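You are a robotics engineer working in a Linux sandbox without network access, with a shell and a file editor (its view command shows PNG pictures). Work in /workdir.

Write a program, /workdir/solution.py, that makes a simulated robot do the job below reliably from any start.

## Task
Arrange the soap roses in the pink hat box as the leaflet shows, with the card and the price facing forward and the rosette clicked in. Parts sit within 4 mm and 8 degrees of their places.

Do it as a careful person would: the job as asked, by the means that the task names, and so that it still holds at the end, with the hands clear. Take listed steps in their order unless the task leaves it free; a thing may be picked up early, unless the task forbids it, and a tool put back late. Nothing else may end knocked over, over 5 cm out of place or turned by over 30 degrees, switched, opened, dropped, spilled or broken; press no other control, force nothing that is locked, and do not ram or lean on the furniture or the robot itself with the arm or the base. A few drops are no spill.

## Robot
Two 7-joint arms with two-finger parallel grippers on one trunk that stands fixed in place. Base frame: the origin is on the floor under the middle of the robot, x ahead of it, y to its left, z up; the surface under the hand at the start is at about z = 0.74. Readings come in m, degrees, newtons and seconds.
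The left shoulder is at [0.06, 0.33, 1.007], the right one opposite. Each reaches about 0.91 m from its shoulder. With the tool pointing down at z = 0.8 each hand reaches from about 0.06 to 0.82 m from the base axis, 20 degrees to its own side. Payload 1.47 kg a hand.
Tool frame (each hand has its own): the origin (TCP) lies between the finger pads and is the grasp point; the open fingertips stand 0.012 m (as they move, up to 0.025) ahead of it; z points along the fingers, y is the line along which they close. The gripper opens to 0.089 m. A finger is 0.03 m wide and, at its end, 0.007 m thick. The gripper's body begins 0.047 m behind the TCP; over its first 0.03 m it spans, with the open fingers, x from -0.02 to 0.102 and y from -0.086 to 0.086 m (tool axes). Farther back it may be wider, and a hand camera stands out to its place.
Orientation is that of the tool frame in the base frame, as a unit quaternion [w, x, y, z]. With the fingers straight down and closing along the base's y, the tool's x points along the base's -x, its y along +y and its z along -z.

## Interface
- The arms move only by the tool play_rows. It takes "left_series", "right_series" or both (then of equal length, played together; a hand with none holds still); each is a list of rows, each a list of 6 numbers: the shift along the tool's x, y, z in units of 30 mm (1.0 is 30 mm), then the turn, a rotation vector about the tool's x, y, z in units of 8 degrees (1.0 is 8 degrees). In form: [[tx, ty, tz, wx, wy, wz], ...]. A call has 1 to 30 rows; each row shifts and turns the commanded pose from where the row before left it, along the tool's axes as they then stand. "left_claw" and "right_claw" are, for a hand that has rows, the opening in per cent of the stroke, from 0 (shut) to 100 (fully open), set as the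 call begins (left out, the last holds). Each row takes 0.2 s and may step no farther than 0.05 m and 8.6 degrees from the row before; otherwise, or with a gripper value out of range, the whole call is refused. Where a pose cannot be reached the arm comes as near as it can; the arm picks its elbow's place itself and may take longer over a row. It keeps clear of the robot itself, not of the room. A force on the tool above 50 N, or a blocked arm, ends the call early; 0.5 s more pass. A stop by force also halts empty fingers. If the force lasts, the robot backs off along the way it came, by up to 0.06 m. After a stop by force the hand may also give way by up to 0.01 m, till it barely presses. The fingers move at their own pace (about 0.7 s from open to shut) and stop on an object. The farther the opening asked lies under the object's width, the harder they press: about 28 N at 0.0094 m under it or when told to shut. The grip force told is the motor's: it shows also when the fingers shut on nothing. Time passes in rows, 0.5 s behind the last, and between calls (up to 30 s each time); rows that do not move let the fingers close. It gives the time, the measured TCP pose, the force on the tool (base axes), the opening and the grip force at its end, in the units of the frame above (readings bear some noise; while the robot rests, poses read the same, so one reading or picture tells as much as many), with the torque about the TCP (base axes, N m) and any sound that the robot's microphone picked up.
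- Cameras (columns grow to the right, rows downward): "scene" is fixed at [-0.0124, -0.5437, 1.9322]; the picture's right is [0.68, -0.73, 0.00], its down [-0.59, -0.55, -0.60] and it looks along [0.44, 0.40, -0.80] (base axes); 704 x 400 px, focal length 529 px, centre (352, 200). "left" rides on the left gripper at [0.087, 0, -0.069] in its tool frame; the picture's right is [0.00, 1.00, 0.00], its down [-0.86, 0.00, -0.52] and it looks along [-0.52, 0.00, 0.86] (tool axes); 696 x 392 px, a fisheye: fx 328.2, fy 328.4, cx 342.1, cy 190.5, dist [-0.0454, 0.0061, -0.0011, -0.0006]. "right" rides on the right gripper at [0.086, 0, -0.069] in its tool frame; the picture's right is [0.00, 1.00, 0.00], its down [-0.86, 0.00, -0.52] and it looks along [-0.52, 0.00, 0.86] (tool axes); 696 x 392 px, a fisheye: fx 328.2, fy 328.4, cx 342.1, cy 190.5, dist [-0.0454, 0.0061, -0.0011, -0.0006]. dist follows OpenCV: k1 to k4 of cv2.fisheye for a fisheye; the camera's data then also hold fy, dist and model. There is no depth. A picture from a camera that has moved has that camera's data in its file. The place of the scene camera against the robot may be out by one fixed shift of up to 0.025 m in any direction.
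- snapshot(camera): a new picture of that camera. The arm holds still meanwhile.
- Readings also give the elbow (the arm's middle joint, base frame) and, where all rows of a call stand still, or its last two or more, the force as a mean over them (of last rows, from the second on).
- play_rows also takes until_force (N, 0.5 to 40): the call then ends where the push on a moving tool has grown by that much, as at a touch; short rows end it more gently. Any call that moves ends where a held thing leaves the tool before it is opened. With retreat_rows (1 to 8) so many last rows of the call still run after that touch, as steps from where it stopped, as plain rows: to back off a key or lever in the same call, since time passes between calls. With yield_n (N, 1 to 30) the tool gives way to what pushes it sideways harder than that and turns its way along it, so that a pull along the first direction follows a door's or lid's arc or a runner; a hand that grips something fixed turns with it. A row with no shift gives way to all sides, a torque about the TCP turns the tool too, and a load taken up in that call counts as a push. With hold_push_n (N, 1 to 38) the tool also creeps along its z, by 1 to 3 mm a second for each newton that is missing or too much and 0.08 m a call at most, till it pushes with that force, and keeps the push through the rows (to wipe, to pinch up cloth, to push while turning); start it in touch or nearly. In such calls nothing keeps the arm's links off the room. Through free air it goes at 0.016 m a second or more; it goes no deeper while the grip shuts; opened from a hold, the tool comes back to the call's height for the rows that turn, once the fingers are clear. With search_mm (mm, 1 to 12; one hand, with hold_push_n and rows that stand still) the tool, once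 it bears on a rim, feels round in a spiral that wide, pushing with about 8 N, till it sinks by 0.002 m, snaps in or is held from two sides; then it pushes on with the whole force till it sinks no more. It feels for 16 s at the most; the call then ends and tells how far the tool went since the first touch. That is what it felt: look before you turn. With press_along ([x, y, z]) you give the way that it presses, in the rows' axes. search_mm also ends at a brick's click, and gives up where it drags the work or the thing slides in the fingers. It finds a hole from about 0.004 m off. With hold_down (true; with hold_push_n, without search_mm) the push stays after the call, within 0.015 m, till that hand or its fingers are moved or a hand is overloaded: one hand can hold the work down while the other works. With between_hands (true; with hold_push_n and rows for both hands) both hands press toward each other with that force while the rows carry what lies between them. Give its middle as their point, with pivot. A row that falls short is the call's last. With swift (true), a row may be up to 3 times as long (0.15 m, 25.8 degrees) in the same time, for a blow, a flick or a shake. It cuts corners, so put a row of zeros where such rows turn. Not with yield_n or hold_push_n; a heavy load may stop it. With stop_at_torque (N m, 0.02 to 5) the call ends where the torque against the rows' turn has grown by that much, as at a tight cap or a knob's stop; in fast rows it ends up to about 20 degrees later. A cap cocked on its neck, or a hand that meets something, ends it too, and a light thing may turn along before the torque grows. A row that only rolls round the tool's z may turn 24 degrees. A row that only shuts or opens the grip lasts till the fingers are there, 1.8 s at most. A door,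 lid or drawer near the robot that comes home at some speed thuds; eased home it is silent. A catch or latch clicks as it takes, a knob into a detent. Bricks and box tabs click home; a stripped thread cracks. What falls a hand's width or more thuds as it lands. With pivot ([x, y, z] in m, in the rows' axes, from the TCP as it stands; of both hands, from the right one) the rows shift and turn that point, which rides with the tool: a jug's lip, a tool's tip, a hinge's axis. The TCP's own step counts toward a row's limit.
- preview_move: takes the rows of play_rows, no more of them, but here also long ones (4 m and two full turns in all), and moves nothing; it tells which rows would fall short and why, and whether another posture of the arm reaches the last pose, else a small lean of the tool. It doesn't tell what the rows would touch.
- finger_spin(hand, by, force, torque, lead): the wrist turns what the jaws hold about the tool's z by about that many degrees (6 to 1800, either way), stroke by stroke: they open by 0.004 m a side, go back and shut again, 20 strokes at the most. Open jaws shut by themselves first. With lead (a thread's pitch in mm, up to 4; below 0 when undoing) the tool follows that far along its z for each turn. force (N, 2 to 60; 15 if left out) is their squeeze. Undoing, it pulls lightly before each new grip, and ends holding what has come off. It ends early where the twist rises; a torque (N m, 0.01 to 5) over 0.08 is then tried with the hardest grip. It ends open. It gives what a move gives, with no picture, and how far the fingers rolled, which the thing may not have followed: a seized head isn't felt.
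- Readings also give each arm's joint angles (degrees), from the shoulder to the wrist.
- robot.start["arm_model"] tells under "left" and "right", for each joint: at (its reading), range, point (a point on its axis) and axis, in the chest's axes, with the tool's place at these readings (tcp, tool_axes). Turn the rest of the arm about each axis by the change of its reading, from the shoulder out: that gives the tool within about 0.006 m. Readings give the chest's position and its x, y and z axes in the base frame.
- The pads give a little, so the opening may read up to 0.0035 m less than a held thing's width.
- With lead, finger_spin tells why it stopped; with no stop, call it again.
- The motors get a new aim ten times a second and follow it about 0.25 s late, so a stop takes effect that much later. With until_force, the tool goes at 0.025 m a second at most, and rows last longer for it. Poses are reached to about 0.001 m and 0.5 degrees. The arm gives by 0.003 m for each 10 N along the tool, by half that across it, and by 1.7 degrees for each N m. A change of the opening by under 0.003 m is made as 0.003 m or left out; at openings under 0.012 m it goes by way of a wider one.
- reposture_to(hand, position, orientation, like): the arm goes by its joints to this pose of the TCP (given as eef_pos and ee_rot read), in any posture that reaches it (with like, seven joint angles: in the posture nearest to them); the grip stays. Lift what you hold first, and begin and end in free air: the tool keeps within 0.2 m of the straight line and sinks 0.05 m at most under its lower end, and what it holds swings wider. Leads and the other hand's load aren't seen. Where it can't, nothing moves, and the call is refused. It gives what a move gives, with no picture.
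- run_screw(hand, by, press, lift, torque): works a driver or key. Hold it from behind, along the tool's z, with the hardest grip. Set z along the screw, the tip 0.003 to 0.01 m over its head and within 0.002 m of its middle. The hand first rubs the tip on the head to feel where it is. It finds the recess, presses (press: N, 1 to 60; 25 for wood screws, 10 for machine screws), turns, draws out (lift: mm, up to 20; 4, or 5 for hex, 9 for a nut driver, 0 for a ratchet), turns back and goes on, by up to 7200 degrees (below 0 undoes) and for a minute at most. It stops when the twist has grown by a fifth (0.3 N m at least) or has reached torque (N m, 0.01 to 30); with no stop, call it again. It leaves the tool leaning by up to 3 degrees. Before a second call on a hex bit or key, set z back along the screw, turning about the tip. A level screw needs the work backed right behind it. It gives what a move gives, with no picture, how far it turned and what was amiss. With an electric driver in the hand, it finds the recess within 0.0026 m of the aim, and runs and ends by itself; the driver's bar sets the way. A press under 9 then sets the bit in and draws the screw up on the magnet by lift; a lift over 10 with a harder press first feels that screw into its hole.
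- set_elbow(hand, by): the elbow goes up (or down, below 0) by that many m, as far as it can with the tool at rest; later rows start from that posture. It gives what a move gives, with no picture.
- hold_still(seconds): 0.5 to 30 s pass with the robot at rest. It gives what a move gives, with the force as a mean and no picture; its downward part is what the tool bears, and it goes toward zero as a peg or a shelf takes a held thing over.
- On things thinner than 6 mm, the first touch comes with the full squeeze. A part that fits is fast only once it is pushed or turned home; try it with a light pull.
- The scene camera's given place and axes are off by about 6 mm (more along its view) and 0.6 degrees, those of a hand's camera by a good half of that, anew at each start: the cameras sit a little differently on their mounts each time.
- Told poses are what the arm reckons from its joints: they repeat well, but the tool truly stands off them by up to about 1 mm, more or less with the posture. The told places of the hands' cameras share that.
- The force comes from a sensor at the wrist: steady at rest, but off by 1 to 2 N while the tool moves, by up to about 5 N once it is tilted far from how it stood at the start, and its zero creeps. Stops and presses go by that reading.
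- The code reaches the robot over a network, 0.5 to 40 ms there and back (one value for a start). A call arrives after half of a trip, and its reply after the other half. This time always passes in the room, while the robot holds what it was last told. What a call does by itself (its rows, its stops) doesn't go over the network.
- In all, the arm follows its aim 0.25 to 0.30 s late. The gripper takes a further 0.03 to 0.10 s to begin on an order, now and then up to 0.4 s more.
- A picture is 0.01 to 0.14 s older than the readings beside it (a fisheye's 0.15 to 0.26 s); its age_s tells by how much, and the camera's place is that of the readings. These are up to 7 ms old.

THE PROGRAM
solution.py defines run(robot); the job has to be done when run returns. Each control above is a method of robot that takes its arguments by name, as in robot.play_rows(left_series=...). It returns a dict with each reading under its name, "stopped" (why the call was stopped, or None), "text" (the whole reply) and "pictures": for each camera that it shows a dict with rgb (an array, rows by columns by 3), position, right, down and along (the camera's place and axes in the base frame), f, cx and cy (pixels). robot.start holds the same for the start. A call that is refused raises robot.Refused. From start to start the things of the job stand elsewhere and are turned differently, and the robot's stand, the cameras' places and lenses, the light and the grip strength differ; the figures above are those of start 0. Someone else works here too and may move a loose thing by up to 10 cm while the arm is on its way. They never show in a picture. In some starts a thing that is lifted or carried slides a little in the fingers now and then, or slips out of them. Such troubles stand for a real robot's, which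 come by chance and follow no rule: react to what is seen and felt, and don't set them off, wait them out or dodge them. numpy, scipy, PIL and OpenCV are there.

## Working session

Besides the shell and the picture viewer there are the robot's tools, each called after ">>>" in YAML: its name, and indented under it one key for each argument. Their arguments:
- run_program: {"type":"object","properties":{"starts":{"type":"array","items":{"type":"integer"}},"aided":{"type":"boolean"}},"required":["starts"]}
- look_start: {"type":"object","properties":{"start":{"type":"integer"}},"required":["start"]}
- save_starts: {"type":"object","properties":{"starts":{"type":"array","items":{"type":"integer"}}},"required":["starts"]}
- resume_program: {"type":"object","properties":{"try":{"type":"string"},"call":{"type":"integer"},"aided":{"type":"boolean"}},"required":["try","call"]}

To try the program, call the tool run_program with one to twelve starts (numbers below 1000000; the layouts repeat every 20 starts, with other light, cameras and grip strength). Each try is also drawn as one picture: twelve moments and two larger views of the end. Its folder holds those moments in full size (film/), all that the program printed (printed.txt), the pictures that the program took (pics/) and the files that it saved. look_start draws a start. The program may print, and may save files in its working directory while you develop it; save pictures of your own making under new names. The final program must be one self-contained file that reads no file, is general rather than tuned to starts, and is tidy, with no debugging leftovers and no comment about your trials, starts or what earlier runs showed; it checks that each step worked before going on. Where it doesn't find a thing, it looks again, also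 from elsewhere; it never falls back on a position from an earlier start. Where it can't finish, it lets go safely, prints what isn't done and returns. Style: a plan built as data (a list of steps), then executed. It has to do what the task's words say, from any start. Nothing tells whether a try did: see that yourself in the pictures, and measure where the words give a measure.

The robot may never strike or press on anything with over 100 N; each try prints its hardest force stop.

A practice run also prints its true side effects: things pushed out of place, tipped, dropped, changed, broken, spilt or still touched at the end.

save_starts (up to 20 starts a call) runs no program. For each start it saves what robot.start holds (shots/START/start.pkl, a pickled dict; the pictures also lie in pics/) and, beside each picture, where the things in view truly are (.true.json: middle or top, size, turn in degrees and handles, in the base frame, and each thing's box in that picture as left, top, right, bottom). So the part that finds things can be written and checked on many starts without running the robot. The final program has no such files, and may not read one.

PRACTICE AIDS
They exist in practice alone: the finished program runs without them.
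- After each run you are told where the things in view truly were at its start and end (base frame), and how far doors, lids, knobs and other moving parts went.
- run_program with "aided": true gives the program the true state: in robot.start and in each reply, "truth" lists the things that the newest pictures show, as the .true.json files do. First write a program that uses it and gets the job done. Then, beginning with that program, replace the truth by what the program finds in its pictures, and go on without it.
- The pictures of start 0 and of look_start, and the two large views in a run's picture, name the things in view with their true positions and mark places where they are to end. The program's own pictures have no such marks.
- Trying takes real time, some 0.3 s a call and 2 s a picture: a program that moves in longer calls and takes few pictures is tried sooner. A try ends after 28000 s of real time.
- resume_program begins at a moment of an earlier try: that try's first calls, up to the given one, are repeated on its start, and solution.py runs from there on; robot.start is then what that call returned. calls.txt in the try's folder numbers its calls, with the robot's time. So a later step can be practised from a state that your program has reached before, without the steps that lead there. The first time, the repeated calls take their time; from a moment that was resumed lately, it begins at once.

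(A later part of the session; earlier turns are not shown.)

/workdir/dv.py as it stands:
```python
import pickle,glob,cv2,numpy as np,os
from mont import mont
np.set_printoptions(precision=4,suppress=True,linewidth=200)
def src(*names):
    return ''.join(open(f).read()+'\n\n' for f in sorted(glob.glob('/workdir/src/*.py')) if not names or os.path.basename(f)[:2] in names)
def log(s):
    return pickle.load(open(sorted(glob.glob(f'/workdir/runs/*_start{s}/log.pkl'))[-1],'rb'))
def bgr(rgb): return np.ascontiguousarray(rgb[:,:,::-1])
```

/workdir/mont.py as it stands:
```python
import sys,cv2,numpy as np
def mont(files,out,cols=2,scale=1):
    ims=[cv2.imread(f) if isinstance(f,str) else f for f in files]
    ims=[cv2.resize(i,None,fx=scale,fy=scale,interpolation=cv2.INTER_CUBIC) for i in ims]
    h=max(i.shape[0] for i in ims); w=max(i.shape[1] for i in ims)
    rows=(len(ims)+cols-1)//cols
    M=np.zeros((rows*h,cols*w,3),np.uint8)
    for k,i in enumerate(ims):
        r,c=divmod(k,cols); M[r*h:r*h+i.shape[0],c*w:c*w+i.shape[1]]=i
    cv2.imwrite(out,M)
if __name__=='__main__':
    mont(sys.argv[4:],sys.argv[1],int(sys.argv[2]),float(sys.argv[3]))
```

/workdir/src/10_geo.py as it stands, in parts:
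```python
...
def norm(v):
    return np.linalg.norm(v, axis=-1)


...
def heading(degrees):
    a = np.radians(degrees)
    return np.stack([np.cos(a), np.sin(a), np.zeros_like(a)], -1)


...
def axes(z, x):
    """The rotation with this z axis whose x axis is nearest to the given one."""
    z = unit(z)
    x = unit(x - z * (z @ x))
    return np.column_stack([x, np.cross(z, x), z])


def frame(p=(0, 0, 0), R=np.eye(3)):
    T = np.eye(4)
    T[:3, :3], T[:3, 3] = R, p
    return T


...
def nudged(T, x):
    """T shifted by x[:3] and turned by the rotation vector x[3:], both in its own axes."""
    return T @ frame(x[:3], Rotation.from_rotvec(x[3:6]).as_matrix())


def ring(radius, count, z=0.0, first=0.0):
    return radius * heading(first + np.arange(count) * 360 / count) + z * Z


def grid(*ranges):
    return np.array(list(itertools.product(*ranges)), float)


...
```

>>> run_program:
  starts: [32,33,34,35,36,37,38,39]
  aided: true

```text
start 32: the program ran to its end; ended at 86 s after 69 calls; force stops 0; side effects: none; picture: runs/014_start32/film.png
truly, at the start (base frame, m): pink hat box middle [0.612, 0.08, 0.781], turned 94.0 degrees; green foam riser middle [0.388, -0.256, 0.769], turned 78.0 degrees; pink soap rose middle [0.795, -0.223, 0.759], turned -51.0 degrees; cream soap rose middle [0.5, 0.325, 0.789], turned -90.0 degrees; pink soap rose middle [0.699, 0.324, 0.789], turned -90.0 degrees; cream soap rose middle [0.385, 0.44, 0.759], turned -146.0 degrees; pink soap rose middle [0.423, 0.051, 0.759], turned -142.0 degrees; cream soap rose middle [0.778, 0.357, 0.759], turned 137.0 degrees; pink soap rose middle [0.739, 0.488, 0.759], turned 29.0 degrees; cream soap rose middle [0.632, 0.256, 0.789], turned -90.0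 degrees; pink soap rose middle [0.349, -0.125, 0.759], turned -101.0 degrees; cream soap rose middle [0.646, 0.508, 0.759], turned 71.0 degrees; red soap rose middle [0.283, 0.255, 0.759], turned 41.0 degrees; red soap rose middle [0.403, 0.197, 0.759], turned 149.0 degrees; red soap rose middle [0.566, 0.257, 0.789], turned -90.0 degrees; red soap rose middle [0.507, 0.469, 0.759], turned -13.0 degrees
truly, at the end (base frame, m): pink hat box middle [0.612, 0.08, 0.781], turned 94.0 degrees; green foam riser middle [0.388, -0.256, 0.769], turned 78.0 degrees; pink soap rose middle [0.795, -0.223, 0.759], turned -51.0 degrees; cream soap rose middle [0.5, 0.325, 0.789], turned -90.0 degrees; pink soap rose middle [0.699, 0.324, 0.789], turned -90.0 degrees; pink soap rose middle [0.423, 0.051, 0.759], turned -142.0 degrees; cream soap rose middle [0.778, 0.357, 0.759], turned 137.0 degrees; pink soap rose middle [0.739, 0.488, 0.759], turned 29.0 degrees; cream soap rose middle [0.632, 0.256, 0.789], turned -90.0 degrees; pink soap rose middle [0.349, -0.125, 0.759], turned -101.0 degrees; red soap rose middle [0.283, 0.255, 0.759], turned 41.0 degrees; red soap rose middle [0.403, 0.197, 0.759], turned 149.0 degrees; red soap rose middle [0.566, 0.257, 0.789], turned -90.0 degrees; red soap rose middle [0.628, -0.325, 0.759], turned -166.0 degrees; greeting card pick middle [0.627, -0.232, 0.805], turned -90.0 degrees; hat box price card middle [0.562, -0.23, 0.783], turned -90.0 degrees
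t 82.0 22

start 33: the program ran to its end; ended at 84 s after 69 calls; force stops 0; side effects: none; picture: runs/014_start33/film.png
truly, at the start (base frame, m): pink hat box middle [0.61, 0.021, 0.781], turned -99.0 degrees; green foam riser middle [0.568, -0.173, 0.777], turned -90.0 degrees; pink soap rose middle [0.311, -0.133, 0.759], turned 105.0 degrees; cream soap rose middle [0.427, 0.1, 0.759], turned 125.0 degrees; pink soap rose middle [0.773, 0.456, 0.759], turned -74.0 degrees; cream soap rose middle [0.5, 0.342, 0.789], turned -90.0 degrees; pink soap rose middle [0.389, 0.443, 0.759], turned -62.0 degrees; cream soap rose middle [0.789, 0.274, 0.759], turned 149.0 degrees; pink soap rose middle [0.785, 0.369, 0.759], turned -165.0 degrees; cream soap rose middle [0.365, 0.186, 0.759], turned -86.0 degrees; pink soap rose middle [0.773, -0.341, 0.759], turned 91.0 degrees; cream soap rose middle [0.633, 0.342, 0.789], turned -90.0 degrees; red soap rose middle [0.6, 0.473, 0.759], turned -133.0 degrees; red soap rose middle [0.565, 0.341, 0.789], turned -90.0 degrees; red soap rose middle [0.566, 0.208, 0.789], turned -90.0 degrees; red soap rose middle [0.701, 0.208, 0.789], turned -90.0 degrees
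truly, at the end (base frame, m): pink hat box middle [0.61, 0.021, 0.781], turned -99.0 degrees; green foam riser middle [0.568, -0.173, 0.777], turned -90.0 degrees; pink soap rose middle [0.311, -0.133, 0.759], turned 105.0 degrees; cream soap rose middle [0.427, 0.1, 0.759], turned 125.0 degrees; pink soap rose middle [0.773, 0.456, 0.759], turned -74.0 degrees; cream soap rose middle [0.5, 0.342, 0.789], turned -90.0 degrees; pink soap rose middle [0.389, 0.443, 0.759], turned -62.0 degrees; cream soap rose middle [0.789, 0.274, 0.759], turned 149.0 degrees; pink soap rose middle [0.785, 0.369, 0.759], turned -165.0 degrees; cream soap rose middle [0.365, 0.186, 0.759], turned -86.0 degrees; pink soap rose middle [0.773, -0.341, 0.759], turned 91.0 degrees; cream soap rose middle [0.633, 0.342, 0.789], turned -90.0 degrees; red soap rose middle [0.6, 0.473, 0.759], turned -133.0 degrees; red soap rose middle [0.565, 0.341, 0.789], turned -90.0 degrees; red soap rose middle [0.566, 0.208, 0.789], turned -90.0 degrees; red soap rose middle [0.701, 0.208, 0.789], turned -90.0 degrees
t 80.5 22

start 34: the program ran to its end; ended at 84 s after 69 calls; force stops 0; side effects: none; picture: runs/014_start34/film.png
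truly, at the start (base frame, m): pink hat box middle [0.623, 0.018, 0.781], turned -93.0 degrees; green foam riser middle [0.498, -0.162, 0.777], turned -89.0 degrees; pink soap rose middle [0.694, -0.137, 0.789], turned -89.0 degrees; cream soap rose middle [0.393, 0.217, 0.759], turned -113.0 degrees; pink soap rose middle [0.699, 0.274, 0.789], turned -90.0 degrees; cream soap rose middle [0.411, 0.383, 0.759], turned 42.0 degrees; pink soap rose middle [0.5, 0.208, 0.789], turned -90.0 degrees; cream soap rose middle [0.292, 0.211, 0.759], turned -128.0 degrees; pink soap rose middle [0.682, 0.453, 0.759], turned -6.0 degrees; cream soap rose middle [0.632, 0.207, 0.789], turned -90.0 degrees; pink soap rose middle [0.704, -0.369, 0.759], turned 84.0 degrees; cream soap rose middle [0.789, 0.415, 0.759], turned 161.0 degrees; red soap rose middle [0.591, 0.448, 0.759], turned 170.0 degrees; red soap rose middle [0.421, 0.033, 0.759], turned 52.0 degrees; red soap rose middle [0.513, 0.454, 0.759], turned 21.0 degrees; red soap rose middle [0.775, 0.315, 0.759], turned 78.0 degrees
truly, at the end (base frame, m): pink hat box middle [0.623, 0.018, 0.781], turned -93.0 degrees; green foam riser middle [0.498, -0.162, 0.777], turned -89.0 degrees; pink soap rose middle [0.694, -0.137, 0.789], turned -89.0 degrees; cream soap rose middle [0.393, 0.217, 0.759], turned -113.0 degrees; pink soap rose middle [0.699, 0.274, 0.789], turned -90.0 degrees; pink soap rose middle [0.5, 0.208, 0.789], turned -90.0 degrees; cream soap rose middle [0.292, 0.211, 0.759], turned -128.0 degrees; cream soap rose middle [0.632, 0.207, 0.789], turned -90.0 degrees; pink soap rose middle [0.704, -0.369, 0.759], turned 84.0 degrees; red soap rose middle [0.421, 0.033, 0.759], turned 52.0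 degrees; red soap rose middle [0.775, 0.315, 0.759], turned 78.0 degrees; red soap rose middle [0.383, -0.285, 0.759], turned -165.0 degrees; greeting card pick middle [0.621, -0.272, 0.805], turned -89.0 degrees; hat box price card middle [0.556, -0.27, 0.783], turned -89.0 degrees; pink rosette middle [0.469, -0.361, 0.759], turned -16.0 degrees; boxed soap middle [0.548, -0.478, 0.763], turned -90.0 degrees
t 80.6 22

start 35: the program ran to its end; ended at 85 s after 69 calls; force stops 0; side effects: none; picture: runs/014_start35/film.png
truly, at the start (base frame, m): pink hat box middle [0.599, 0.007, 0.781], turned 179.0 degrees; green foam riser middle [0.568, -0.173, 0.777], turned -90.0 degrees; pink soap rose middle [0.61, -0.377, 0.759], turned -18.0 degrees; cream soap rose middle [0.386, 0.177, 0.759], turned -136.0 degrees; pink soap rose middle [0.393, 0.441, 0.753], turned -128.0 degrees; cream soap rose middle [0.739, 0.45, 0.759], turned -111.0 degrees; pink soap rose middle [0.5, 0.208, 0.789], turned -90.0 degrees; cream soap rose middle [0.632, 0.274, 0.789], turned -90.0 degrees; pink soap rose middle [0.626, 0.441, 0.759], turned 14.0 degrees; cream soap rose middle [0.632, 0.206, 0.789], turned -90.0 degrees; pink soap rose middle [0.834, -0.286, 0.759], turned -132.0 degrees; cream soap rose middle [0.633, 0.341, 0.789], turned -90.0 degrees; red soap rose middle [0.498, 0.447, 0.759], turned -74.0 degrees; red soap rose middle [0.772, 0.286, 0.759], turned -138.0 degrees; red soap rose middle [0.795, 0.362, 0.759], turned -144.0 degrees; red soap rose middle [0.701, 0.207, 0.789], turned -90.0 degrees
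truly, at the end (base frame, m): pink hat box middle [0.599, 0.007, 0.781], turned 179.0 degrees; green foam riser middle [0.568, -0.173, 0.777], turned -90.0 degrees; pink soap rose middle [0.61, -0.377, 0.759], turned -18.0 degrees; cream soap rose middle [0.386, 0.177, 0.759], turned -136.0 degrees; pink soap rose middle [0.5, 0.208, 0.789], turned -90.0 degrees; cream soap rose middle [0.632, 0.274, 0.789], turned -90.0 degrees; pink soap rose middle [0.626, 0.441, 0.759], turned 14.0 degrees; cream soap rose middle [0.632, 0.206, 0.789], turned -90.0 degrees; pink soap rose middle [0.834, -0.286, 0.759], turned -132.0 degrees; cream soap rose middle [0.633, 0.341, 0.789], turned -90.0 degrees; red soap rose middle [0.772, 0.286, 0.759], turned -138.0 degrees; red soap rose middle [0.795, 0.362, 0.759], turned -144.0 degrees; red soap rose middle [0.701, 0.207, 0.789], turned -90.0 degrees; red soap rose middle [0.411, -0.343, 0.759], turned -44.0 degrees; greeting card pick middle [0.627, -0.282, 0.805], turned -90.0 degrees; hat box price card middle [0.562, -0.28, 0.783], turned -90.0 degrees
t 81.5 22

start 36: the program ran to its end; ended at 81 s after 69 calls; force stops 0; side effects: none; picture: runs/014_start36/film.png
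truly, at the start (base frame, m): pink hat box middle [0.634, 0.012, 0.781], turned -91.0 degrees; green foam riser middle [0.585, -0.192, 0.777], turned -90.0 degrees; pink soap rose middle [0.317, -0.175, 0.759], turned 19.0 degrees; cream soap rose middle [0.499, 0.275, 0.789], turned -90.0 degrees; pink soap rose middle [0.856, 0.295, 0.759], turned 102.0 degrees; cream soap rose middle [0.5, 0.342, 0.789], turned -90.0 degrees; pink soap rose middle [0.412, 0.144, 0.759], turned -90.0 degrees; cream soap rose middle [0.632, 0.274, 0.789], turned -90.0 degrees; pink soap rose middle [0.584, 0.452, 0.759], turned -141.0 degrees; cream soap rose middle [0.691, 0.438, 0.759], turned 141.0 degrees; pink soap rose middle [0.805, -0.363, 0.759], turned -99.0 degrees; cream soap rose middle [0.489, 0.469, 0.759], turned 81.0 degrees; red soap rose middle [0.368, 0.335, 0.759], turned 107.0 degrees; red soap rose middle [0.391, 0.217, 0.759], turned -99.0 degrees; red soap rose middle [0.382, 0.025, 0.759], turned 92.0 degrees; red soap rose middle [0.701, 0.208, 0.789], turned -90.0 degrees
truly, at the end (base frame, m): pink hat box middle [0.634, 0.012, 0.781], turned -91.0 degrees; green foam riser middle [0.585, -0.192, 0.777], turned -90.0 degrees; pink soap rose middle [0.317, -0.175, 0.759], turned 19.0 degrees; cream soap rose middle [0.499, 0.275, 0.789], turned -90.0 degrees; cream soap rose middle [0.5, 0.342, 0.789], turned -90.0 degrees; pink soap rose middle [0.412, 0.144, 0.759], turned -90.0 degrees; cream soap rose middle [0.632, 0.274, 0.789], turned -90.0 degrees; pink soap rose middle [0.584, 0.452, 0.759], turned -141.0 degrees; cream soap rose middle [0.691, 0.438, 0.759], turned 141.0 degrees; pink soap rose middle [0.805, -0.363, 0.759], turned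 -99.0 degrees; cream soap rose middle [0.489, 0.469, 0.759], turned 81.0 degrees; red soap rose middle [0.368, 0.335, 0.759], turned 107.0 degrees; red soap rose middle [0.391, 0.217, 0.759], turned -99.0 degrees; red soap rose middle [0.382, 0.025, 0.759], turned 92.0 degrees; red soap rose middle [0.701, 0.208, 0.789], turned -90.0 degrees; red soap rose middle [0.4, -0.336, 0.759], turned 35.0 degrees
t 76.7 22

start 37: the program ran to its end; ended at 84 s after 69 calls; force stops 0; side effects: none; picture: runs/014_start37/film.png
truly, at the start (base frame, m): pink hat box middle [0.625, 0.023, 0.781], turned -103.0 degrees; green foam riser middle [0.568, -0.213, 0.777], turned -95.0 degrees; pink soap rose middle [0.467, -0.242, 0.767], turned 156.0 degrees; cream soap rose middle [0.42, 0.456, 0.759], turned -49.0 degrees; pink soap rose middle [0.353, 0.033, 0.759], turned -140.0 degrees; cream soap rose middle [0.5, 0.342, 0.789], turned -90.0 degrees; pink soap rose middle [0.5, 0.208, 0.789], turned -90.0 degrees; cream soap rose middle [0.786, 0.341, 0.759], turned -124.0 degrees; pink soap rose middle [0.701, 0.342, 0.789], turned -90.0 degrees; cream soap rose middle [0.632, 0.207, 0.789], turned -90.0 degrees; pink soap rose middle [0.383, -0.074, 0.759], turned 44.0 degrees; cream soap rose middle [0.308, 0.213, 0.759], turned -131.0 degrees; red soap rose middle [0.764, 0.464, 0.759], turned -177.0 degrees; red soap rose middle [0.641, 0.431, 0.759], turned 47.0 degrees; red soap rose middle [0.566, 0.208, 0.789], turned -90.0 degrees; red soap rose middle [0.701, 0.208, 0.789], turned -90.0 degrees
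truly, at the end (base frame, m): pink hat box middle [0.625, 0.023, 0.781], turned -103.0 degrees; green foam riser middle [0.568, -0.213, 0.777], turned -95.0 degrees; pink soap rose middle [0.467, -0.242, 0.767], turned 156.0 degrees; cream soap rose middle [0.42, 0.456, 0.759], turned -49.0 degrees; pink soap rose middle [0.353, 0.033, 0.759], turned -140.0 degrees; cream soap rose middle [0.5, 0.342, 0.789], turned -90.0 degrees; pink soap rose middle [0.5, 0.208, 0.789], turned -90.0 degrees; cream soap rose middle [0.632, 0.207, 0.789], turned -90.0 degrees; pink soap rose middle [0.383, -0.074, 0.759], turned 44.0 degrees; cream soap rose middle [0.308, 0.213, 0.759], turned -131.0 degrees; red soap rose middle [0.566, 0.208, 0.789], turned -90.0 degrees; red soap rose middle [0.701, 0.208, 0.789], turned -90.0 degrees; red soap rose middle [0.815, -0.276, 0.759], turned 135.0 degrees; greeting card pick middle [0.618, -0.327, 0.805], turned -95.0 degrees; hat box price card middle [0.553, -0.319, 0.783], turned -95.0 degrees; pink rosette middle [0.443, -0.368, 0.76], turned 102.0 degrees
t 79.7 22

start 38: the program ran to its end; ended at 87 s after 69 calls; force stops 0; side effects: none; picture: runs/014_start38/film.png
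truly, at the start (base frame, m): pink hat box middle [0.631, -0.038, 0.781], turned -97.0 degrees; green foam riser middle [0.438, -0.222, 0.774], turned 7.0 degrees; pink soap rose middle [0.604, -0.248, 0.767], turned -175.0 degrees; cream soap rose middle [0.34, 0.254, 0.759], turned 71.0 degrees; pink soap rose middle [0.699, 0.224, 0.789], turned -90.0 degrees; cream soap rose middle [0.422, 0.226, 0.759], turned 1.0 degrees; pink soap rose middle [0.5, 0.158, 0.789], turned -90.0 degrees; cream soap rose middle [0.794, 0.252, 0.759], turned 161.0 degrees; pink soap rose middle [0.578, 0.414, 0.759], turned 68.0 degrees; cream soap rose middle [0.453, -0.047, 0.759], turned -27.0 degrees; pink soap rose middle [0.533, -0.419, 0.759], turned 53.0 degrees; cream soap rose middle [0.633, 0.292, 0.789], turned -90.0 degrees; red soap rose middle [0.695, 0.42, 0.759], turned 156.0 degrees; red soap rose middle [0.384, 0.345, 0.759], turned 108.0 degrees; red soap rose middle [0.397, 0.093, 0.759], turned 164.0 degrees; red soap rose middle [0.701, 0.158, 0.789], turned -90.0 degrees
truly, at the end (base frame, m): pink hat box middle [0.631, -0.038, 0.781], turned -97.0 degrees; green foam riser middle [0.438, -0.222, 0.774], turned 7.0 degrees; pink soap rose middle [0.604, -0.248, 0.767], turned -175.0 degrees; cream soap rose middle [0.34, 0.254, 0.759], turned 71.0 degrees; pink soap rose middle [0.699, 0.224, 0.789], turned -90.0 degrees; cream soap rose middle [0.422, 0.226, 0.759], turned 1.0 degrees; pink soap rose middle [0.5, 0.158, 0.789], turned -90.0 degrees; cream soap rose middle [0.794, 0.252, 0.759], turned 161.0 degrees; cream soap rose middle [0.453, -0.047, 0.759], turned -27.0 degrees; pink soap rose middle [0.533, -0.419, 0.759], turned 53.0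 degrees; cream soap rose middle [0.633, 0.292, 0.789], turned -90.0 degrees; red soap rose middle [0.384, 0.345, 0.759], turned 108.0 degrees; red soap rose middle [0.397, 0.093, 0.759], turned 164.0 degrees; red soap rose middle [0.701, 0.158, 0.789], turned -90.0 degrees; red soap rose middle [0.815, -0.331, 0.759], turned 88.0 degrees; greeting card pick middle [0.627, -0.332, 0.805], turned -90.0 degrees
t 83.3 22

start 39: the program ran to its end; ended at 83 s after 69 calls; force stops 0; side effects: none; picture: runs/014_start39/film.png
truly, at the start (base frame, m): pink hat box middle [0.618, 0.05, 0.781], turned -92.0 degrees; green foam riser middle [0.558, -0.158, 0.777], turned -94.0 degrees; pink soap rose middle [0.8, -0.232, 0.759], turned 74.0 degrees; cream soap rose middle [0.383, 0.022, 0.759], turned 79.0 degrees; pink soap rose middle [0.789, 0.326, 0.759], turned 104.0 degrees; cream soap rose middle [0.705, 0.449, 0.759], turned -147.0 degrees; pink soap rose middle [0.421, 0.399, 0.759], turned -176.0 degrees; cream soap rose middle [0.632, 0.274, 0.789], turned -90.0 degrees; pink soap rose middle [0.701, 0.342, 0.789], turned -90.0 degrees; cream soap rose middle [0.632, 0.206, 0.789], turned -90.0 degrees; pink soap rose middle [0.407, -0.394, 0.759], turned 119.0 degrees; cream soap rose middle [0.594, 0.433, 0.759], turned 145.0 degrees; red soap rose middle [0.268, 0.122, 0.759], turned -111.0 degrees; red soap rose middle [0.512, 0.416, 0.759], turned 132.0 degrees; red soap rose middle [0.566, 0.207, 0.789], turned -90.0 degrees; red soap rose middle [0.418, 0.133, 0.759], turned 13.0 degrees
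truly, at the end (base frame, m): pink hat box middle [0.618, 0.05, 0.781], turned -92.0 degrees; green foam riser middle [0.558, -0.158, 0.777], turned -94.0 degrees; pink soap rose middle [0.8, -0.232, 0.759], turned 74.0 degrees; cream soap rose middle [0.383, 0.022, 0.759], turned 79.0 degrees; pink soap rose middle [0.789, 0.326, 0.759], turned 104.0 degrees; cream soap rose middle [0.705, 0.449, 0.759], turned -147.0 degrees; pink soap rose middle [0.421, 0.399, 0.759], turned -176.0 degrees; cream soap rose middle [0.632, 0.274, 0.789], turned -90.0 degrees; pink soap rose middle [0.701, 0.342, 0.789], turned -90.0 degrees; cream soap rose middle [0.632, 0.206, 0.789], turned -90.0 degrees; pink soap rose middle [0.407, -0.394, 0.759], turned 119.0 degrees; cream soap rose middle [0.594, 0.433, 0.759], turned 145.0 degrees; red soap rose middle [0.268, 0.122, 0.759], turned -111.0 degrees; red soap rose middle [0.512, 0.416, 0.759], turned 132.0 degrees; red soap rose middle [0.566, 0.207, 0.789], turned -90.0 degrees; red soap rose middle [0.418, 0.133, 0.759], turned 13.0 degrees
t 79.4 22
```

```bash
cd /workdir && cat >> dv.py <<'E'
def truth(L):
    T={}
    for t in L['start']['truth']+[t for v in L['views'] for t in v['truth']]:
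        if not any(k[0]==t['name'] and np.linalg.norm(np.array(k[1])-t['centre'])<0.005 for k in T): T[(t['name'],tuple(t['centre']))]=t
    return list(T.values())
E
python3 - <<'E'
from dv import *
import collections
for s in range(20,40):
    T=truth(log(s)); c=collections.Counter(t['name'] for t in T)
    print(s,sum(v for k,v in c.items() if 'soap rose' in k),[(t['name'][:9],t['centre'],t['yaw'],t['tilt']) for t in T if t['name'] in('pink rosette',)],[k for k in c if 'rose' not in k and k not in ('pink hat box','green foam riser')])
seen=set()
for s in range(20,40):
    for t in truth(log(s)):
        if t['name'] not in seen: seen.add(t['name']); print(t)
ims=[bgr([v for v in log(s)['views'] if v['tag']=='survey'][k]['pic']['rgb']) for s in (20,23,25,27,29,32,35,38) for k in (4,10)]
mont(ims,'v/a.png',4,0.65)
E
```

```text
20 14 [] []
21 15 [] ['greeting card pick']
22 15 [] []
23 14 [] []
24 14 [] []
25 15 [] []
26 14 [] []
27 14 [] []
28 15 [] ['greeting card pick']
29 14 [] []
30 14 [] []
31 14 [] []
32 15 [] []
33 14 [] []
34 14 [] []
35 14 [] []
36 15 [] ['greeting card pick']
37 14 [] []
38 14 [] []
39 15 [] []
{'name': 'pink hat box', 'centre': [0.616, 0.036, 0.781], 'size': [0.197, 0.211, 0.082], 'yaw': -81.0, 'tilt': 0, 'foot_top_z': [0.74, 0.822]}
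{'name': 'green foam riser', 'centre': [0.38, -0.041, 0.769], 'size': [0.103, 0.104, 0.058], 'yaw': 19.0, 'tilt': 0, 'foot_top_z': [0.74, 0.798]}
{'name': 'pink soap rose', 'centre': [0.456, -0.395, 0.759], 'size': [0.04, 0.039, 0.082], 'yaw': -27.0, 'tilt': 90, 'foot_top_z': [0.74, 0.779]}
{'name': 'cream soap rose', 'centre': [0.332, 0.179, 0.759], 'size': [0.04, 0.039, 0.082], 'yaw': -52.0, 'tilt': 90, 'foot_top_z': [0.74, 0.779]}
{'name': 'red soap rose', 'centre': [0.564, 0.273, 0.789], 'size': [0.04, 0.039, 0.082], 'yaw': -91.0, 'tilt': 2, 'foot_top_z': [0.747, 0.831]}
{'name': 'greeting card pick', 'centre': [0.639, -0.296, 0.805], 'size': [0.056, 0.004, 0.115], 'yaw': -90.0, 'tilt': 3, 'foot_top_z': [0.747, 0.864]}
```

View /workdir/v/a.png

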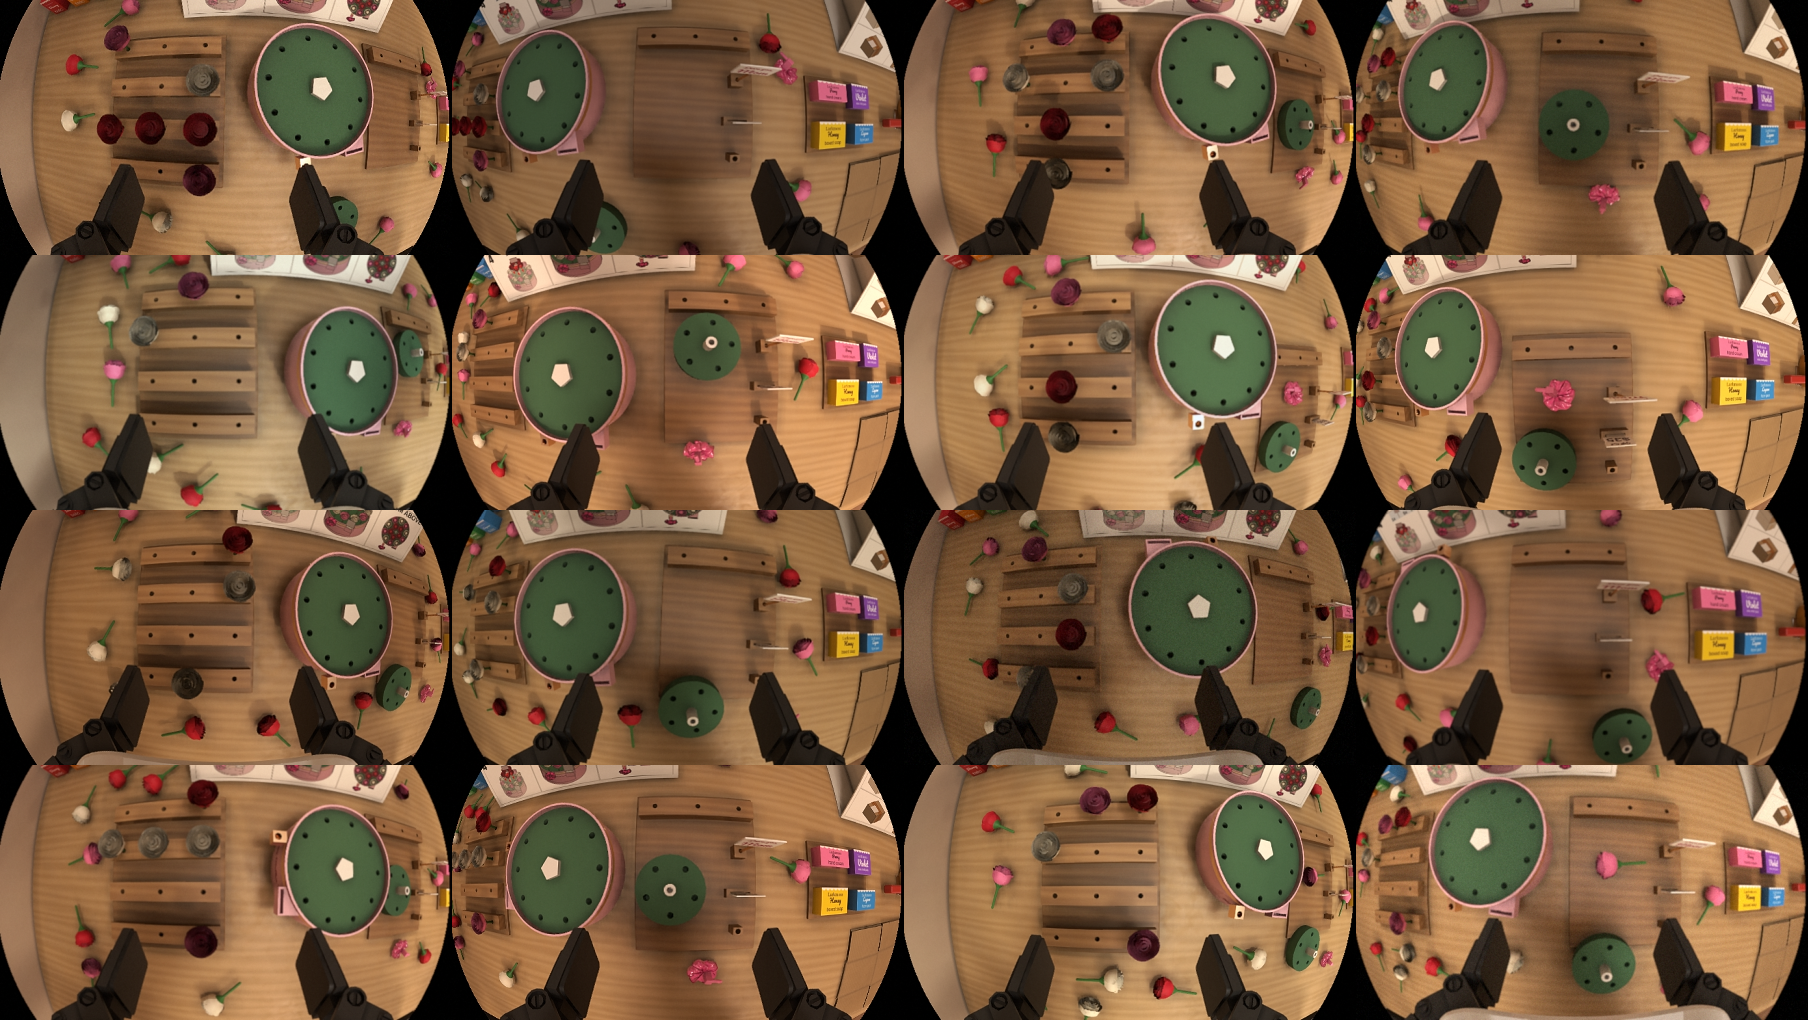

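```bash
cd /workdir && cat > src/20_pic.py <<'E'
# ---------------------------------------------------------------- pictures

def ramp(x, low, high):
    """0 at low, 1 at high, straight in between."""
    return np.clip((x - low) / (high - low), 0, 1)


class Camera:
    """What is learnt about a hand's camera: how it sits on its mount and how it shows the wood."""

    def __init__(self):
        self.error = np.zeros(6)
        self.wood = None


class Picture:
    """A fisheye picture with its place, and maps of how well each pixel fits the job's colours."""

    def __init__(self, data, camera):
        self.rgb, self.camera = data['rgb'], camera
        told = np.column_stack([data['right'], data['down'], data['along']])
        self.told = frame(data['position'], Rotation.from_matrix(told).as_matrix())
        self.pose = nudged(self.told, camera.error)
        self.focal, self.centre = np.array([data['f'], data['fy']]), np.array([data['cx'], data['cy']])
        self.lens = np.r_[data['dist'][::-1], 1]
        self.size = np.array(self.rgb.shape[1::-1])

    @property
    def eye(self):
        return self.pose[:3, 3]

    def project(self, points, pose=None):
        pose = self.pose if pose is None else pose
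        v = (points - pose[:3, 3]) @ pose[:3, :3]
        r = np.hypot(v[..., 0], v[..., 1]) + 1e-12
        theta = np.minimum(np.arctan2(r, v[..., 2]), 1.6)
        return v[..., :2] * (theta * np.polyval(self.lens, theta ** 2) / r)[..., None] * self.focal + self.centre

    def rays(self, pixels):
        xy = (np.asarray(pixels, float) - self.centre) / self.focal
        r = theta = norm(xy) + 1e-12
        for _ in range(6):
            theta = r / np.polyval(self.lens, np.minimum(theta, 1.6) ** 2)
        v = np.concatenate([xy * (np.sin(theta) / r)[..., None], np.cos(theta)[..., None]], -1)
        return v @ self.pose[:3, :3].T

    def on_level(self, pixels, z):
        rays = self.rays(pixels)
        return self.eye + rays * ((z - self.eye[2]) / np.minimum(rays[..., 2], -1e-3))[..., None]

    def read(self, image, points):
        """The image's values where the points show; 0 outside of it."""
        pixels = self.project(points).astype(np.float32).reshape(-1, 2)
        count = len(pixels)
        pixels = np.resize(pixels, (-(-count // 500), 500, 2))
        values = cv2.remap(image, pixels, None, cv2.INTER_LINEAR)
        return values.reshape(-1, *image.shape[2:])[:count].reshape(*points.shape[:-1], *image.shape[2:])

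    @cached_property
    def raw_tones(self):
        """Per pixel the logarithms of brightness, red over green and blue over green."""
        r, g, b = np.log(cv2.GaussianBlur(self.rgb.astype(np.float32), (0, 0), 0.8) + 6).transpose(2, 0, 1)
        return np.dstack([np.maximum(np.maximum(r, g), b), r - g, b - g])

    @cached_property
    def tones(self):
        return self.raw_tones - self.camera.wood


def learn_wood(camera, pictures):
    """Takes the commonest colour on the table as the camera's reference."""
    table = grid(np.arange(0.25, 0.75, 0.01), np.arange(-0.45, 0.55, 0.01), [TABLE])
    tones = np.concatenate([p.read(p.raw_tones, table) for p in pictures])
    tones = tones[tones[:, 0] > np.log(60)]
    wood = np.median(tones, 0)
    for _ in range(4):
        wood = np.median(tones[norm(tones[:, 1:] - wood[1:]) < 0.12], 0)
    camera.wood = wood.astype(np.float32)
E
cat > src/15_const.py <<'E'
# ---------------------------------------------------------------- the things' measures (m)

TABLE = 0.74
E
cat >> dv.py <<'E'
def pics(L,G,tags=('survey','cal')):
    cams={h:G['Camera']() for h in ('left','right')}
    P=[]
    for v in L['views']:
        if v['tag'] in tags:
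            p=G['Picture'](v['pic'],cams[v['hand']]); p.hand=v['hand']; p.tag=v['tag']; p.reading=v['reading']; P.append(p)
    for h in cams: G['learn_wood'](cams[h],[p for p in P if p.hand==h and p.tag=='survey'])
    return P,cams
E
cat > /tmp/c.py <<'E'
from dv import *
exec(src())
import collections
S=collections.defaultdict(list)
for s in range(20,40):
    L=log(s); P,cams=pics(L,globals(),('survey',)); T=truth(L)
    print(s,[np.r_[np.exp(c.wood[0]),c.wood[1:]].round(2) for c in cams.values()],P[0].focal,P[-1].focal)
    for p in P:
        def add(k,pts):
            pts=np.array(pts); uv=p.project(pts)
            ok=(np.abs(uv[:,0]-348)<220)&(uv[:,1]>10)&(uv[:,1]<220)
            if ok.any(): S[k].append(np.c_[p.read(p.tones,pts[ok]),np.full(ok.sum(),s)])
        for t in T:
            c=np.array(t['centre'])
            if 'soap rose' in t['name']:
                col=t['name'].split()[0]
                if t['tilt']>80:
                    u=heading(t['yaw']+90.); add(col+'L',c-.024*u+ring(.007,6))
                    if t['tilt']==90 and abs(u@(c-p.eye))<0.06:
                        w=np.cross(u,Z); pts=c+.02*u+np.arange(-.006,.006,.001)[:,None]*w
                        add('stem',[pts[p.read(p.tones,pts)[:,1].argmin()]])
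                elif t['tilt']<10: add(col+'S',c+.03*Z+ring(.009,8))
            if 'hat box' in t['name'] and 'price' not in t['name']:
                add('foam',c*[1,1,0]+ring(.045,6,.81)); add('key',[c*[1,1,0]+.82*Z-.007*heading(t['yaw']-90.)])
        add('wood',grid(np.arange(.25,.75,.03),np.arange(-.4,.5,.03),[.74]))
col=dict(wood=(60,100,140),redL=(0,0,255),redS=(0,0,150),pinkL=(255,120,255),pinkS=(200,0,160),creamL=(255,255,255),creamS=(170,170,170),stem=(0,255,0),foam=(0,130,0),key=(255,200,0))
im=np.zeros((900,1700,3),np.uint8)
for k in col:
    A=np.concatenate(S[k]); print(k,len(A),np.percentile(A[:,:3],[3,50,97],axis=0).T.round(2).tolist())
    for l,a,b,_ in A[::(4 if k=='wood' else 1)]:
        cv2.circle(im,(int(400+a*300),int(650-b*500)),1,col[k],-1); cv2.circle(im,(int(1450+l*200),int(650-b*500)),1,col[k],-1)
for g in np.arange(-1,2,.5):
    cv2.line(im,(int(400+g*300),0),(int(400+g*300),900),(70,70,70)); cv2.line(im,(0,int(650-g*500)),(1700,int(650-g*500)),(70,70,70)); cv2.putText(im,str(g),(int(400+g*300),890),0,.5,(255,255,255)); cv2.putText(im,str(g),(0,int(650-g*500)),0,.5,(255,255,255))
cv2.imwrite('v/a.png',im)
E
python3 /tmp/c.py
```

```text
20 [array([162.42,   0.31,  -0.4 ], dtype=float32), array([128.18,   0.32,  -0.4 ], dtype=float32)] [328.2 328.4] [328.2 328.4]
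21 [array([157.8 ,   0.3 ,  -0.42], dtype=float32), array([166.18,   0.34,  -0.44], dtype=float32)] [328.2 328.4] [328.2 328.4]
22 [array([151.12,   0.38,  -0.43], dtype=float32), array([137.67,   0.33,  -0.42], dtype=float32)] [328.2 328.4] [328.2 328.4]
23 [array([154.09,   0.33,  -0.41], dtype=float32), array([143.6 ,   0.33,  -0.44], dtype=float32)] [328.2 328.4] [328.2 328.4]
24 [array([147.21,   0.32,  -0.46], dtype=float32), array([150.21,   0.32,  -0.45], dtype=float32)] [328.2 328.4] [328.2 328.4]
25 [array([150.34,   0.23,  -0.35], dtype=float32), array([160.52,   0.37,  -0.45], dtype=float32)] [328.2 328.4] [328.2 328.4]
26 [array([156.32,   0.33,  -0.43], dtype=float32), array([152.82,   0.32,  -0.42], dtype=float32)] [328.2 328.4] [328.2 328.4]
27 [array([178.9 ,   0.28,  -0.4 ], dtype=float32), array([173.04,   0.31,  -0.44], dtype=float32)] [328.2 328.4] [328.2 328.4]
28 [array([158.43,   0.34,  -0.41], dtype=float32), array([137.86,   0.34,  -0.43], dtype=float32)] [328.2 328.4] [328.2 328.4]
29 [array([148.58,   0.35,  -0.45], dtype=float32), array([136.33,   0.32,  -0.45], dtype=float32)] [328.2 328.4] [328.2 328.4]
30 [array([170.07,   0.31,  -0.44], dtype=float32), array([177.16,   0.3 ,  -0.42], dtype=float32)] [328.2 328.4] [328.2 328.4]
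31 [array([117.4 ,   0.32,  -0.44], dtype=float32), array([123.5 ,   0.3 ,  -0.42], dtype=float32)] [328.2 328.4] [328.2 328.4]
32 [array([131.31,   0.32,  -0.43], dtype=float32), array([150.49,   0.33,  -0.42], dtype=float32)] [328.2 328.4] [328.2 328.4]
33 [array([144.72,   0.37,  -0.43], dtype=float32), array([140.05,   0.32,  -0.38], dtype=float32)] [328.2 328.4] [328.2 328.4]
34 [array([151.99,   0.3 ,  -0.39], dtype=float32), array([151.23,   0.41,  -0.47], dtype=float32)] [328.2 328.4] [328.2 328.4]
35 [array([159.35,   0.33,  -0.43], dtype=float32), array([161.83,   0.36,  -0.45], dtype=float32)] [328.2 328.4] [328.2 328.4]
36 [array([141.8 ,   0.32,  -0.44], dtype=float32), array([127.04,   0.29,  -0.45], dtype=float32)] [328.2 328.4] [328.2 328.4]
37 [array([149.27,   0.3 ,  -0.43], dtype=float32), array([135.74,   0.31,  -0.44], dtype=float32)] [328.2 328.4] [328.2 328.4]
38 [array([164.92,   0.28,  -0.41], dtype=float32), array([171.51,   0.32,  -0.42], dtype=float32)] [328.2 328.4] [328.2 328.4]
39 [array([156.44,   0.36,  -0.43], dtype=float32), array([137.67,   0.32,  -0.43], dtype=float32)] [328.2 328.4] [328.2 328.4]
wood 20638 [[-0.83, -0.1, 0.26], [-0.56, -0.01, 0.4], [-0.09, 0.03, 0.35]]
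redL 606 [[-0.72, 0.08, 0.31], [0.75, 1.15, 1.34], [0.15, 0.48, 0.55]]
redS 651 [[-1.59, -1.03, -0.65], [0.73, 1.12, 1.35], [0.26, 0.4, 0.52]]
pinkL 961 [[-0.49, 0.24, 0.48], [-0.07, 0.43, 0.56], [0.08, 0.58, 0.64]]
pinkS 314 [[-1.24, -0.73, -0.42], [0.43, 0.59, 0.89], [0.48, 0.6, 0.69]]
creamL 612 [[-0.48, 0.26, 0.5], [-0.32, -0.16, -0.08], [-0.09, 0.19, 0.22]]
creamS 457 [[-1.24, -0.59, -0.27], [-0.18, -0.14, -0.04], [-0.01, 0.16, 0.21]]
stem 130 [[-0.79, -0.5, -0.22], [-0.6, -0.52, -0.33], [-0.33, -0.24, -0.16]]
foam 262 [[-0.72, -0.45, -0.34], [-0.58, -0.56, -0.54], [-0.01, 0.02, 0.04]]
key 33 [[0.36, 0.45, 0.53], [-0.24, -0.21, -0.19], [0.27, 0.28, 0.3]]
```

View /workdir/v/a.png

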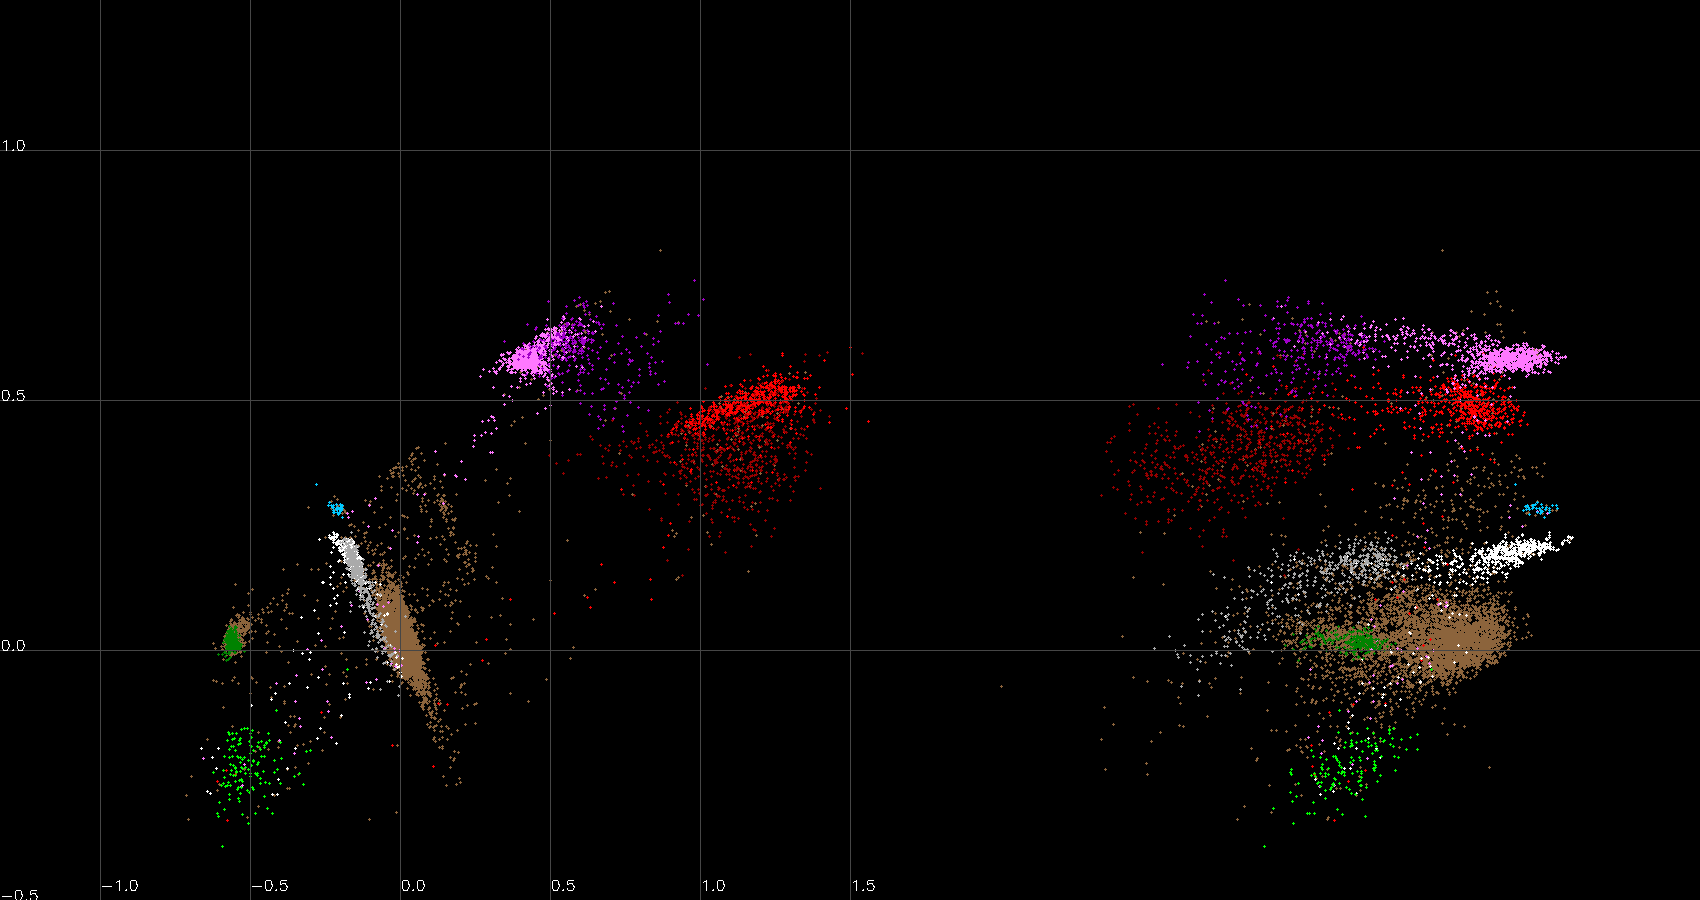

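```bash
cd /workdir
cat > src/15_const.py <<'E'
# ---------------------------------------------------------------- the things' measures (m)

TABLE = 0.74
STROKE = 0.089
CAMERA = frame([0.0865, 0, -0.069], axes([-0.517, 0, 0.856], Y))


def reach(width):
    """How far the fingertips stand ahead of the TCP at this opening."""
    return np.sqrt(0.055 ** 2 - (width / 2 - 0.009) ** 2) - 0.030


def finger_blocks(width):
    """Both fingers as blocks in the tool frame, each given by its ranges in x, y and z."""
    pad, tip = width / 2, reach(width)
    one = [[(-0.016, 0.016), (pad, pad + 0.007), (tip - 0.012, tip)],
           [(-0.016, 0.016), (pad, pad + 0.013), (tip - 0.043, tip - 0.012)],
           [(-0.011, 0.011), (pad, pad + 0.027), (tip - 0.058, tip - 0.040)],
           [(-0.009, 0.009), (0.01, max(pad + 0.045, 0.07)), (-0.062, tip - 0.055)]]
    return one + [[x, (-y[1], -y[0]), z] for x, y, z in one]
E
python3 - <<'E'
import re
s=open('/workdir/src/20_pic.py').read()
s=s.replace("def __init__(self, data, camera):\n        self.rgb, self.camera = data['rgb'], camera","def __init__(self, data, camera, opening):\n        self.rgb, self.camera, self.opening = data['rgb'], camera, opening\n        self.maps = {}")
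s=s.replace('''        return self.raw_tones - self.camera.wood
''','''        return self.raw_tones - self.camera.wood

    @cached_property
    def seen(self):
        """1 where the pixel shows the room, 0 at the own fingers and the picture's edges."""
        seen = np.zeros(self.rgb.shape[:2], np.float32)
        cv2.circle(seen, tuple(self.centre.astype(int).tolist()), 325, 1.0, -1)
        seen[:3], seen[-32:] = 0, 0
        for block in finger_blocks(self.opening):
            corners = self.project(grid(*block), nudged(CAMERA, self.camera.error))
            cv2.fillConvexPoly(seen, cv2.convexHull(corners.astype(np.int32)), 0.0)
        return cv2.erode(seen, np.ones((7, 7)))

    def map(self, colour):
        if colour not in self.maps:
            self.maps[colour] = (COLOURS[colour](*self.tones.transpose(2, 0, 1)) * self.seen).astype(np.float32)
        return self.maps[colour]
''')
s=s.replace('''class Camera:''','''def band(x, low, high, soft):
    return ramp(x, low - soft, low + soft) * ramp(x, high + soft, high - soft)


# Each takes a pixel's brightness, red and blue (logarithms, the wood's being 0) and gives 0 to 1.
COLOURS = {
    'wood': lambda l, r, b: band(r + 0.5 * b, -0.06, 0.14, 0.02) * band(b, -0.3, 0.15, 0.02) * ramp(l, -1.7, -1.4),
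    'green': lambda l, r, b: ramp(-r - 0.5 * np.maximum(b, 0), 0.12, 0.42) * ramp(b, 0.3, 0.2),
    'stem': lambda l, r, b: ramp(-r, 0.12, 0.42) * ramp(-b, 0.01, 0.11),
    'foam': lambda l, r, b: ramp(-r, 0.3, 0.45) * band(b, -0.1, 0.2, 0.04),
    'cream': lambda l, r, b: band(r, -0.33, -0.08, 0.03) * ramp(b - r, 0.14, 0.26) * ramp(b, 0.45, 0.35),
    'pink': lambda l, r, b: ramp(b, 0.2, 0.45) * ramp(r, 0.1, 0.3) * ramp(r - b, 0.45, 0.2),
    'red': lambda l, r, b: ramp(r, 0.35, 0.7) * ramp(r - b, 0.2, 0.45) * ramp(b, 0.0, 0.15),
    'box': lambda l, r, b: band(r, -0.07, 0.3, 0.05) * band(b, 0.2, 0.48, 0.05),
}


class Camera:''')
open('/workdir/src/20_pic.py','w').write(s)
s=open('/workdir/dv.py').read()
s=s.replace("cams[v['hand']]);","cams[v['hand']],v['reading'][v['hand']+'_grip_width']);")
s+='''
COL=dict(wood=(40,60,80),stem=(0,255,0),foam=(0,110,0),cream=(255,255,255),pink=(255,0,255),red=(0,0,255),box=(200,150,200))
def classes(p):
    o=sum(p.map(k)[...,None]*np.array(c) for k,c in COL.items())+(1-p.seen)[...,None]*(bgr(p.rgb)*1.5+[60,0,0])
    return np.clip(o,0,255).astype(np.uint8)
'''
open('/workdir/dv.py','w').write(s)
E
cat > /tmp/c.py <<'E'
from dv import *
exec(src())
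ims=[]
for s,ks in ((22,(4,9)),(25,(3,10)),(31,(4,7)),(32,(2,10))):
    P,cams=pics(log(s),globals(),('survey',))
    for k in ks: ims.append(classes(P[k]))
mont(ims,'v/a.png',2,1)
E
python3 /tmp/c.py
```

```text
(no output)
```

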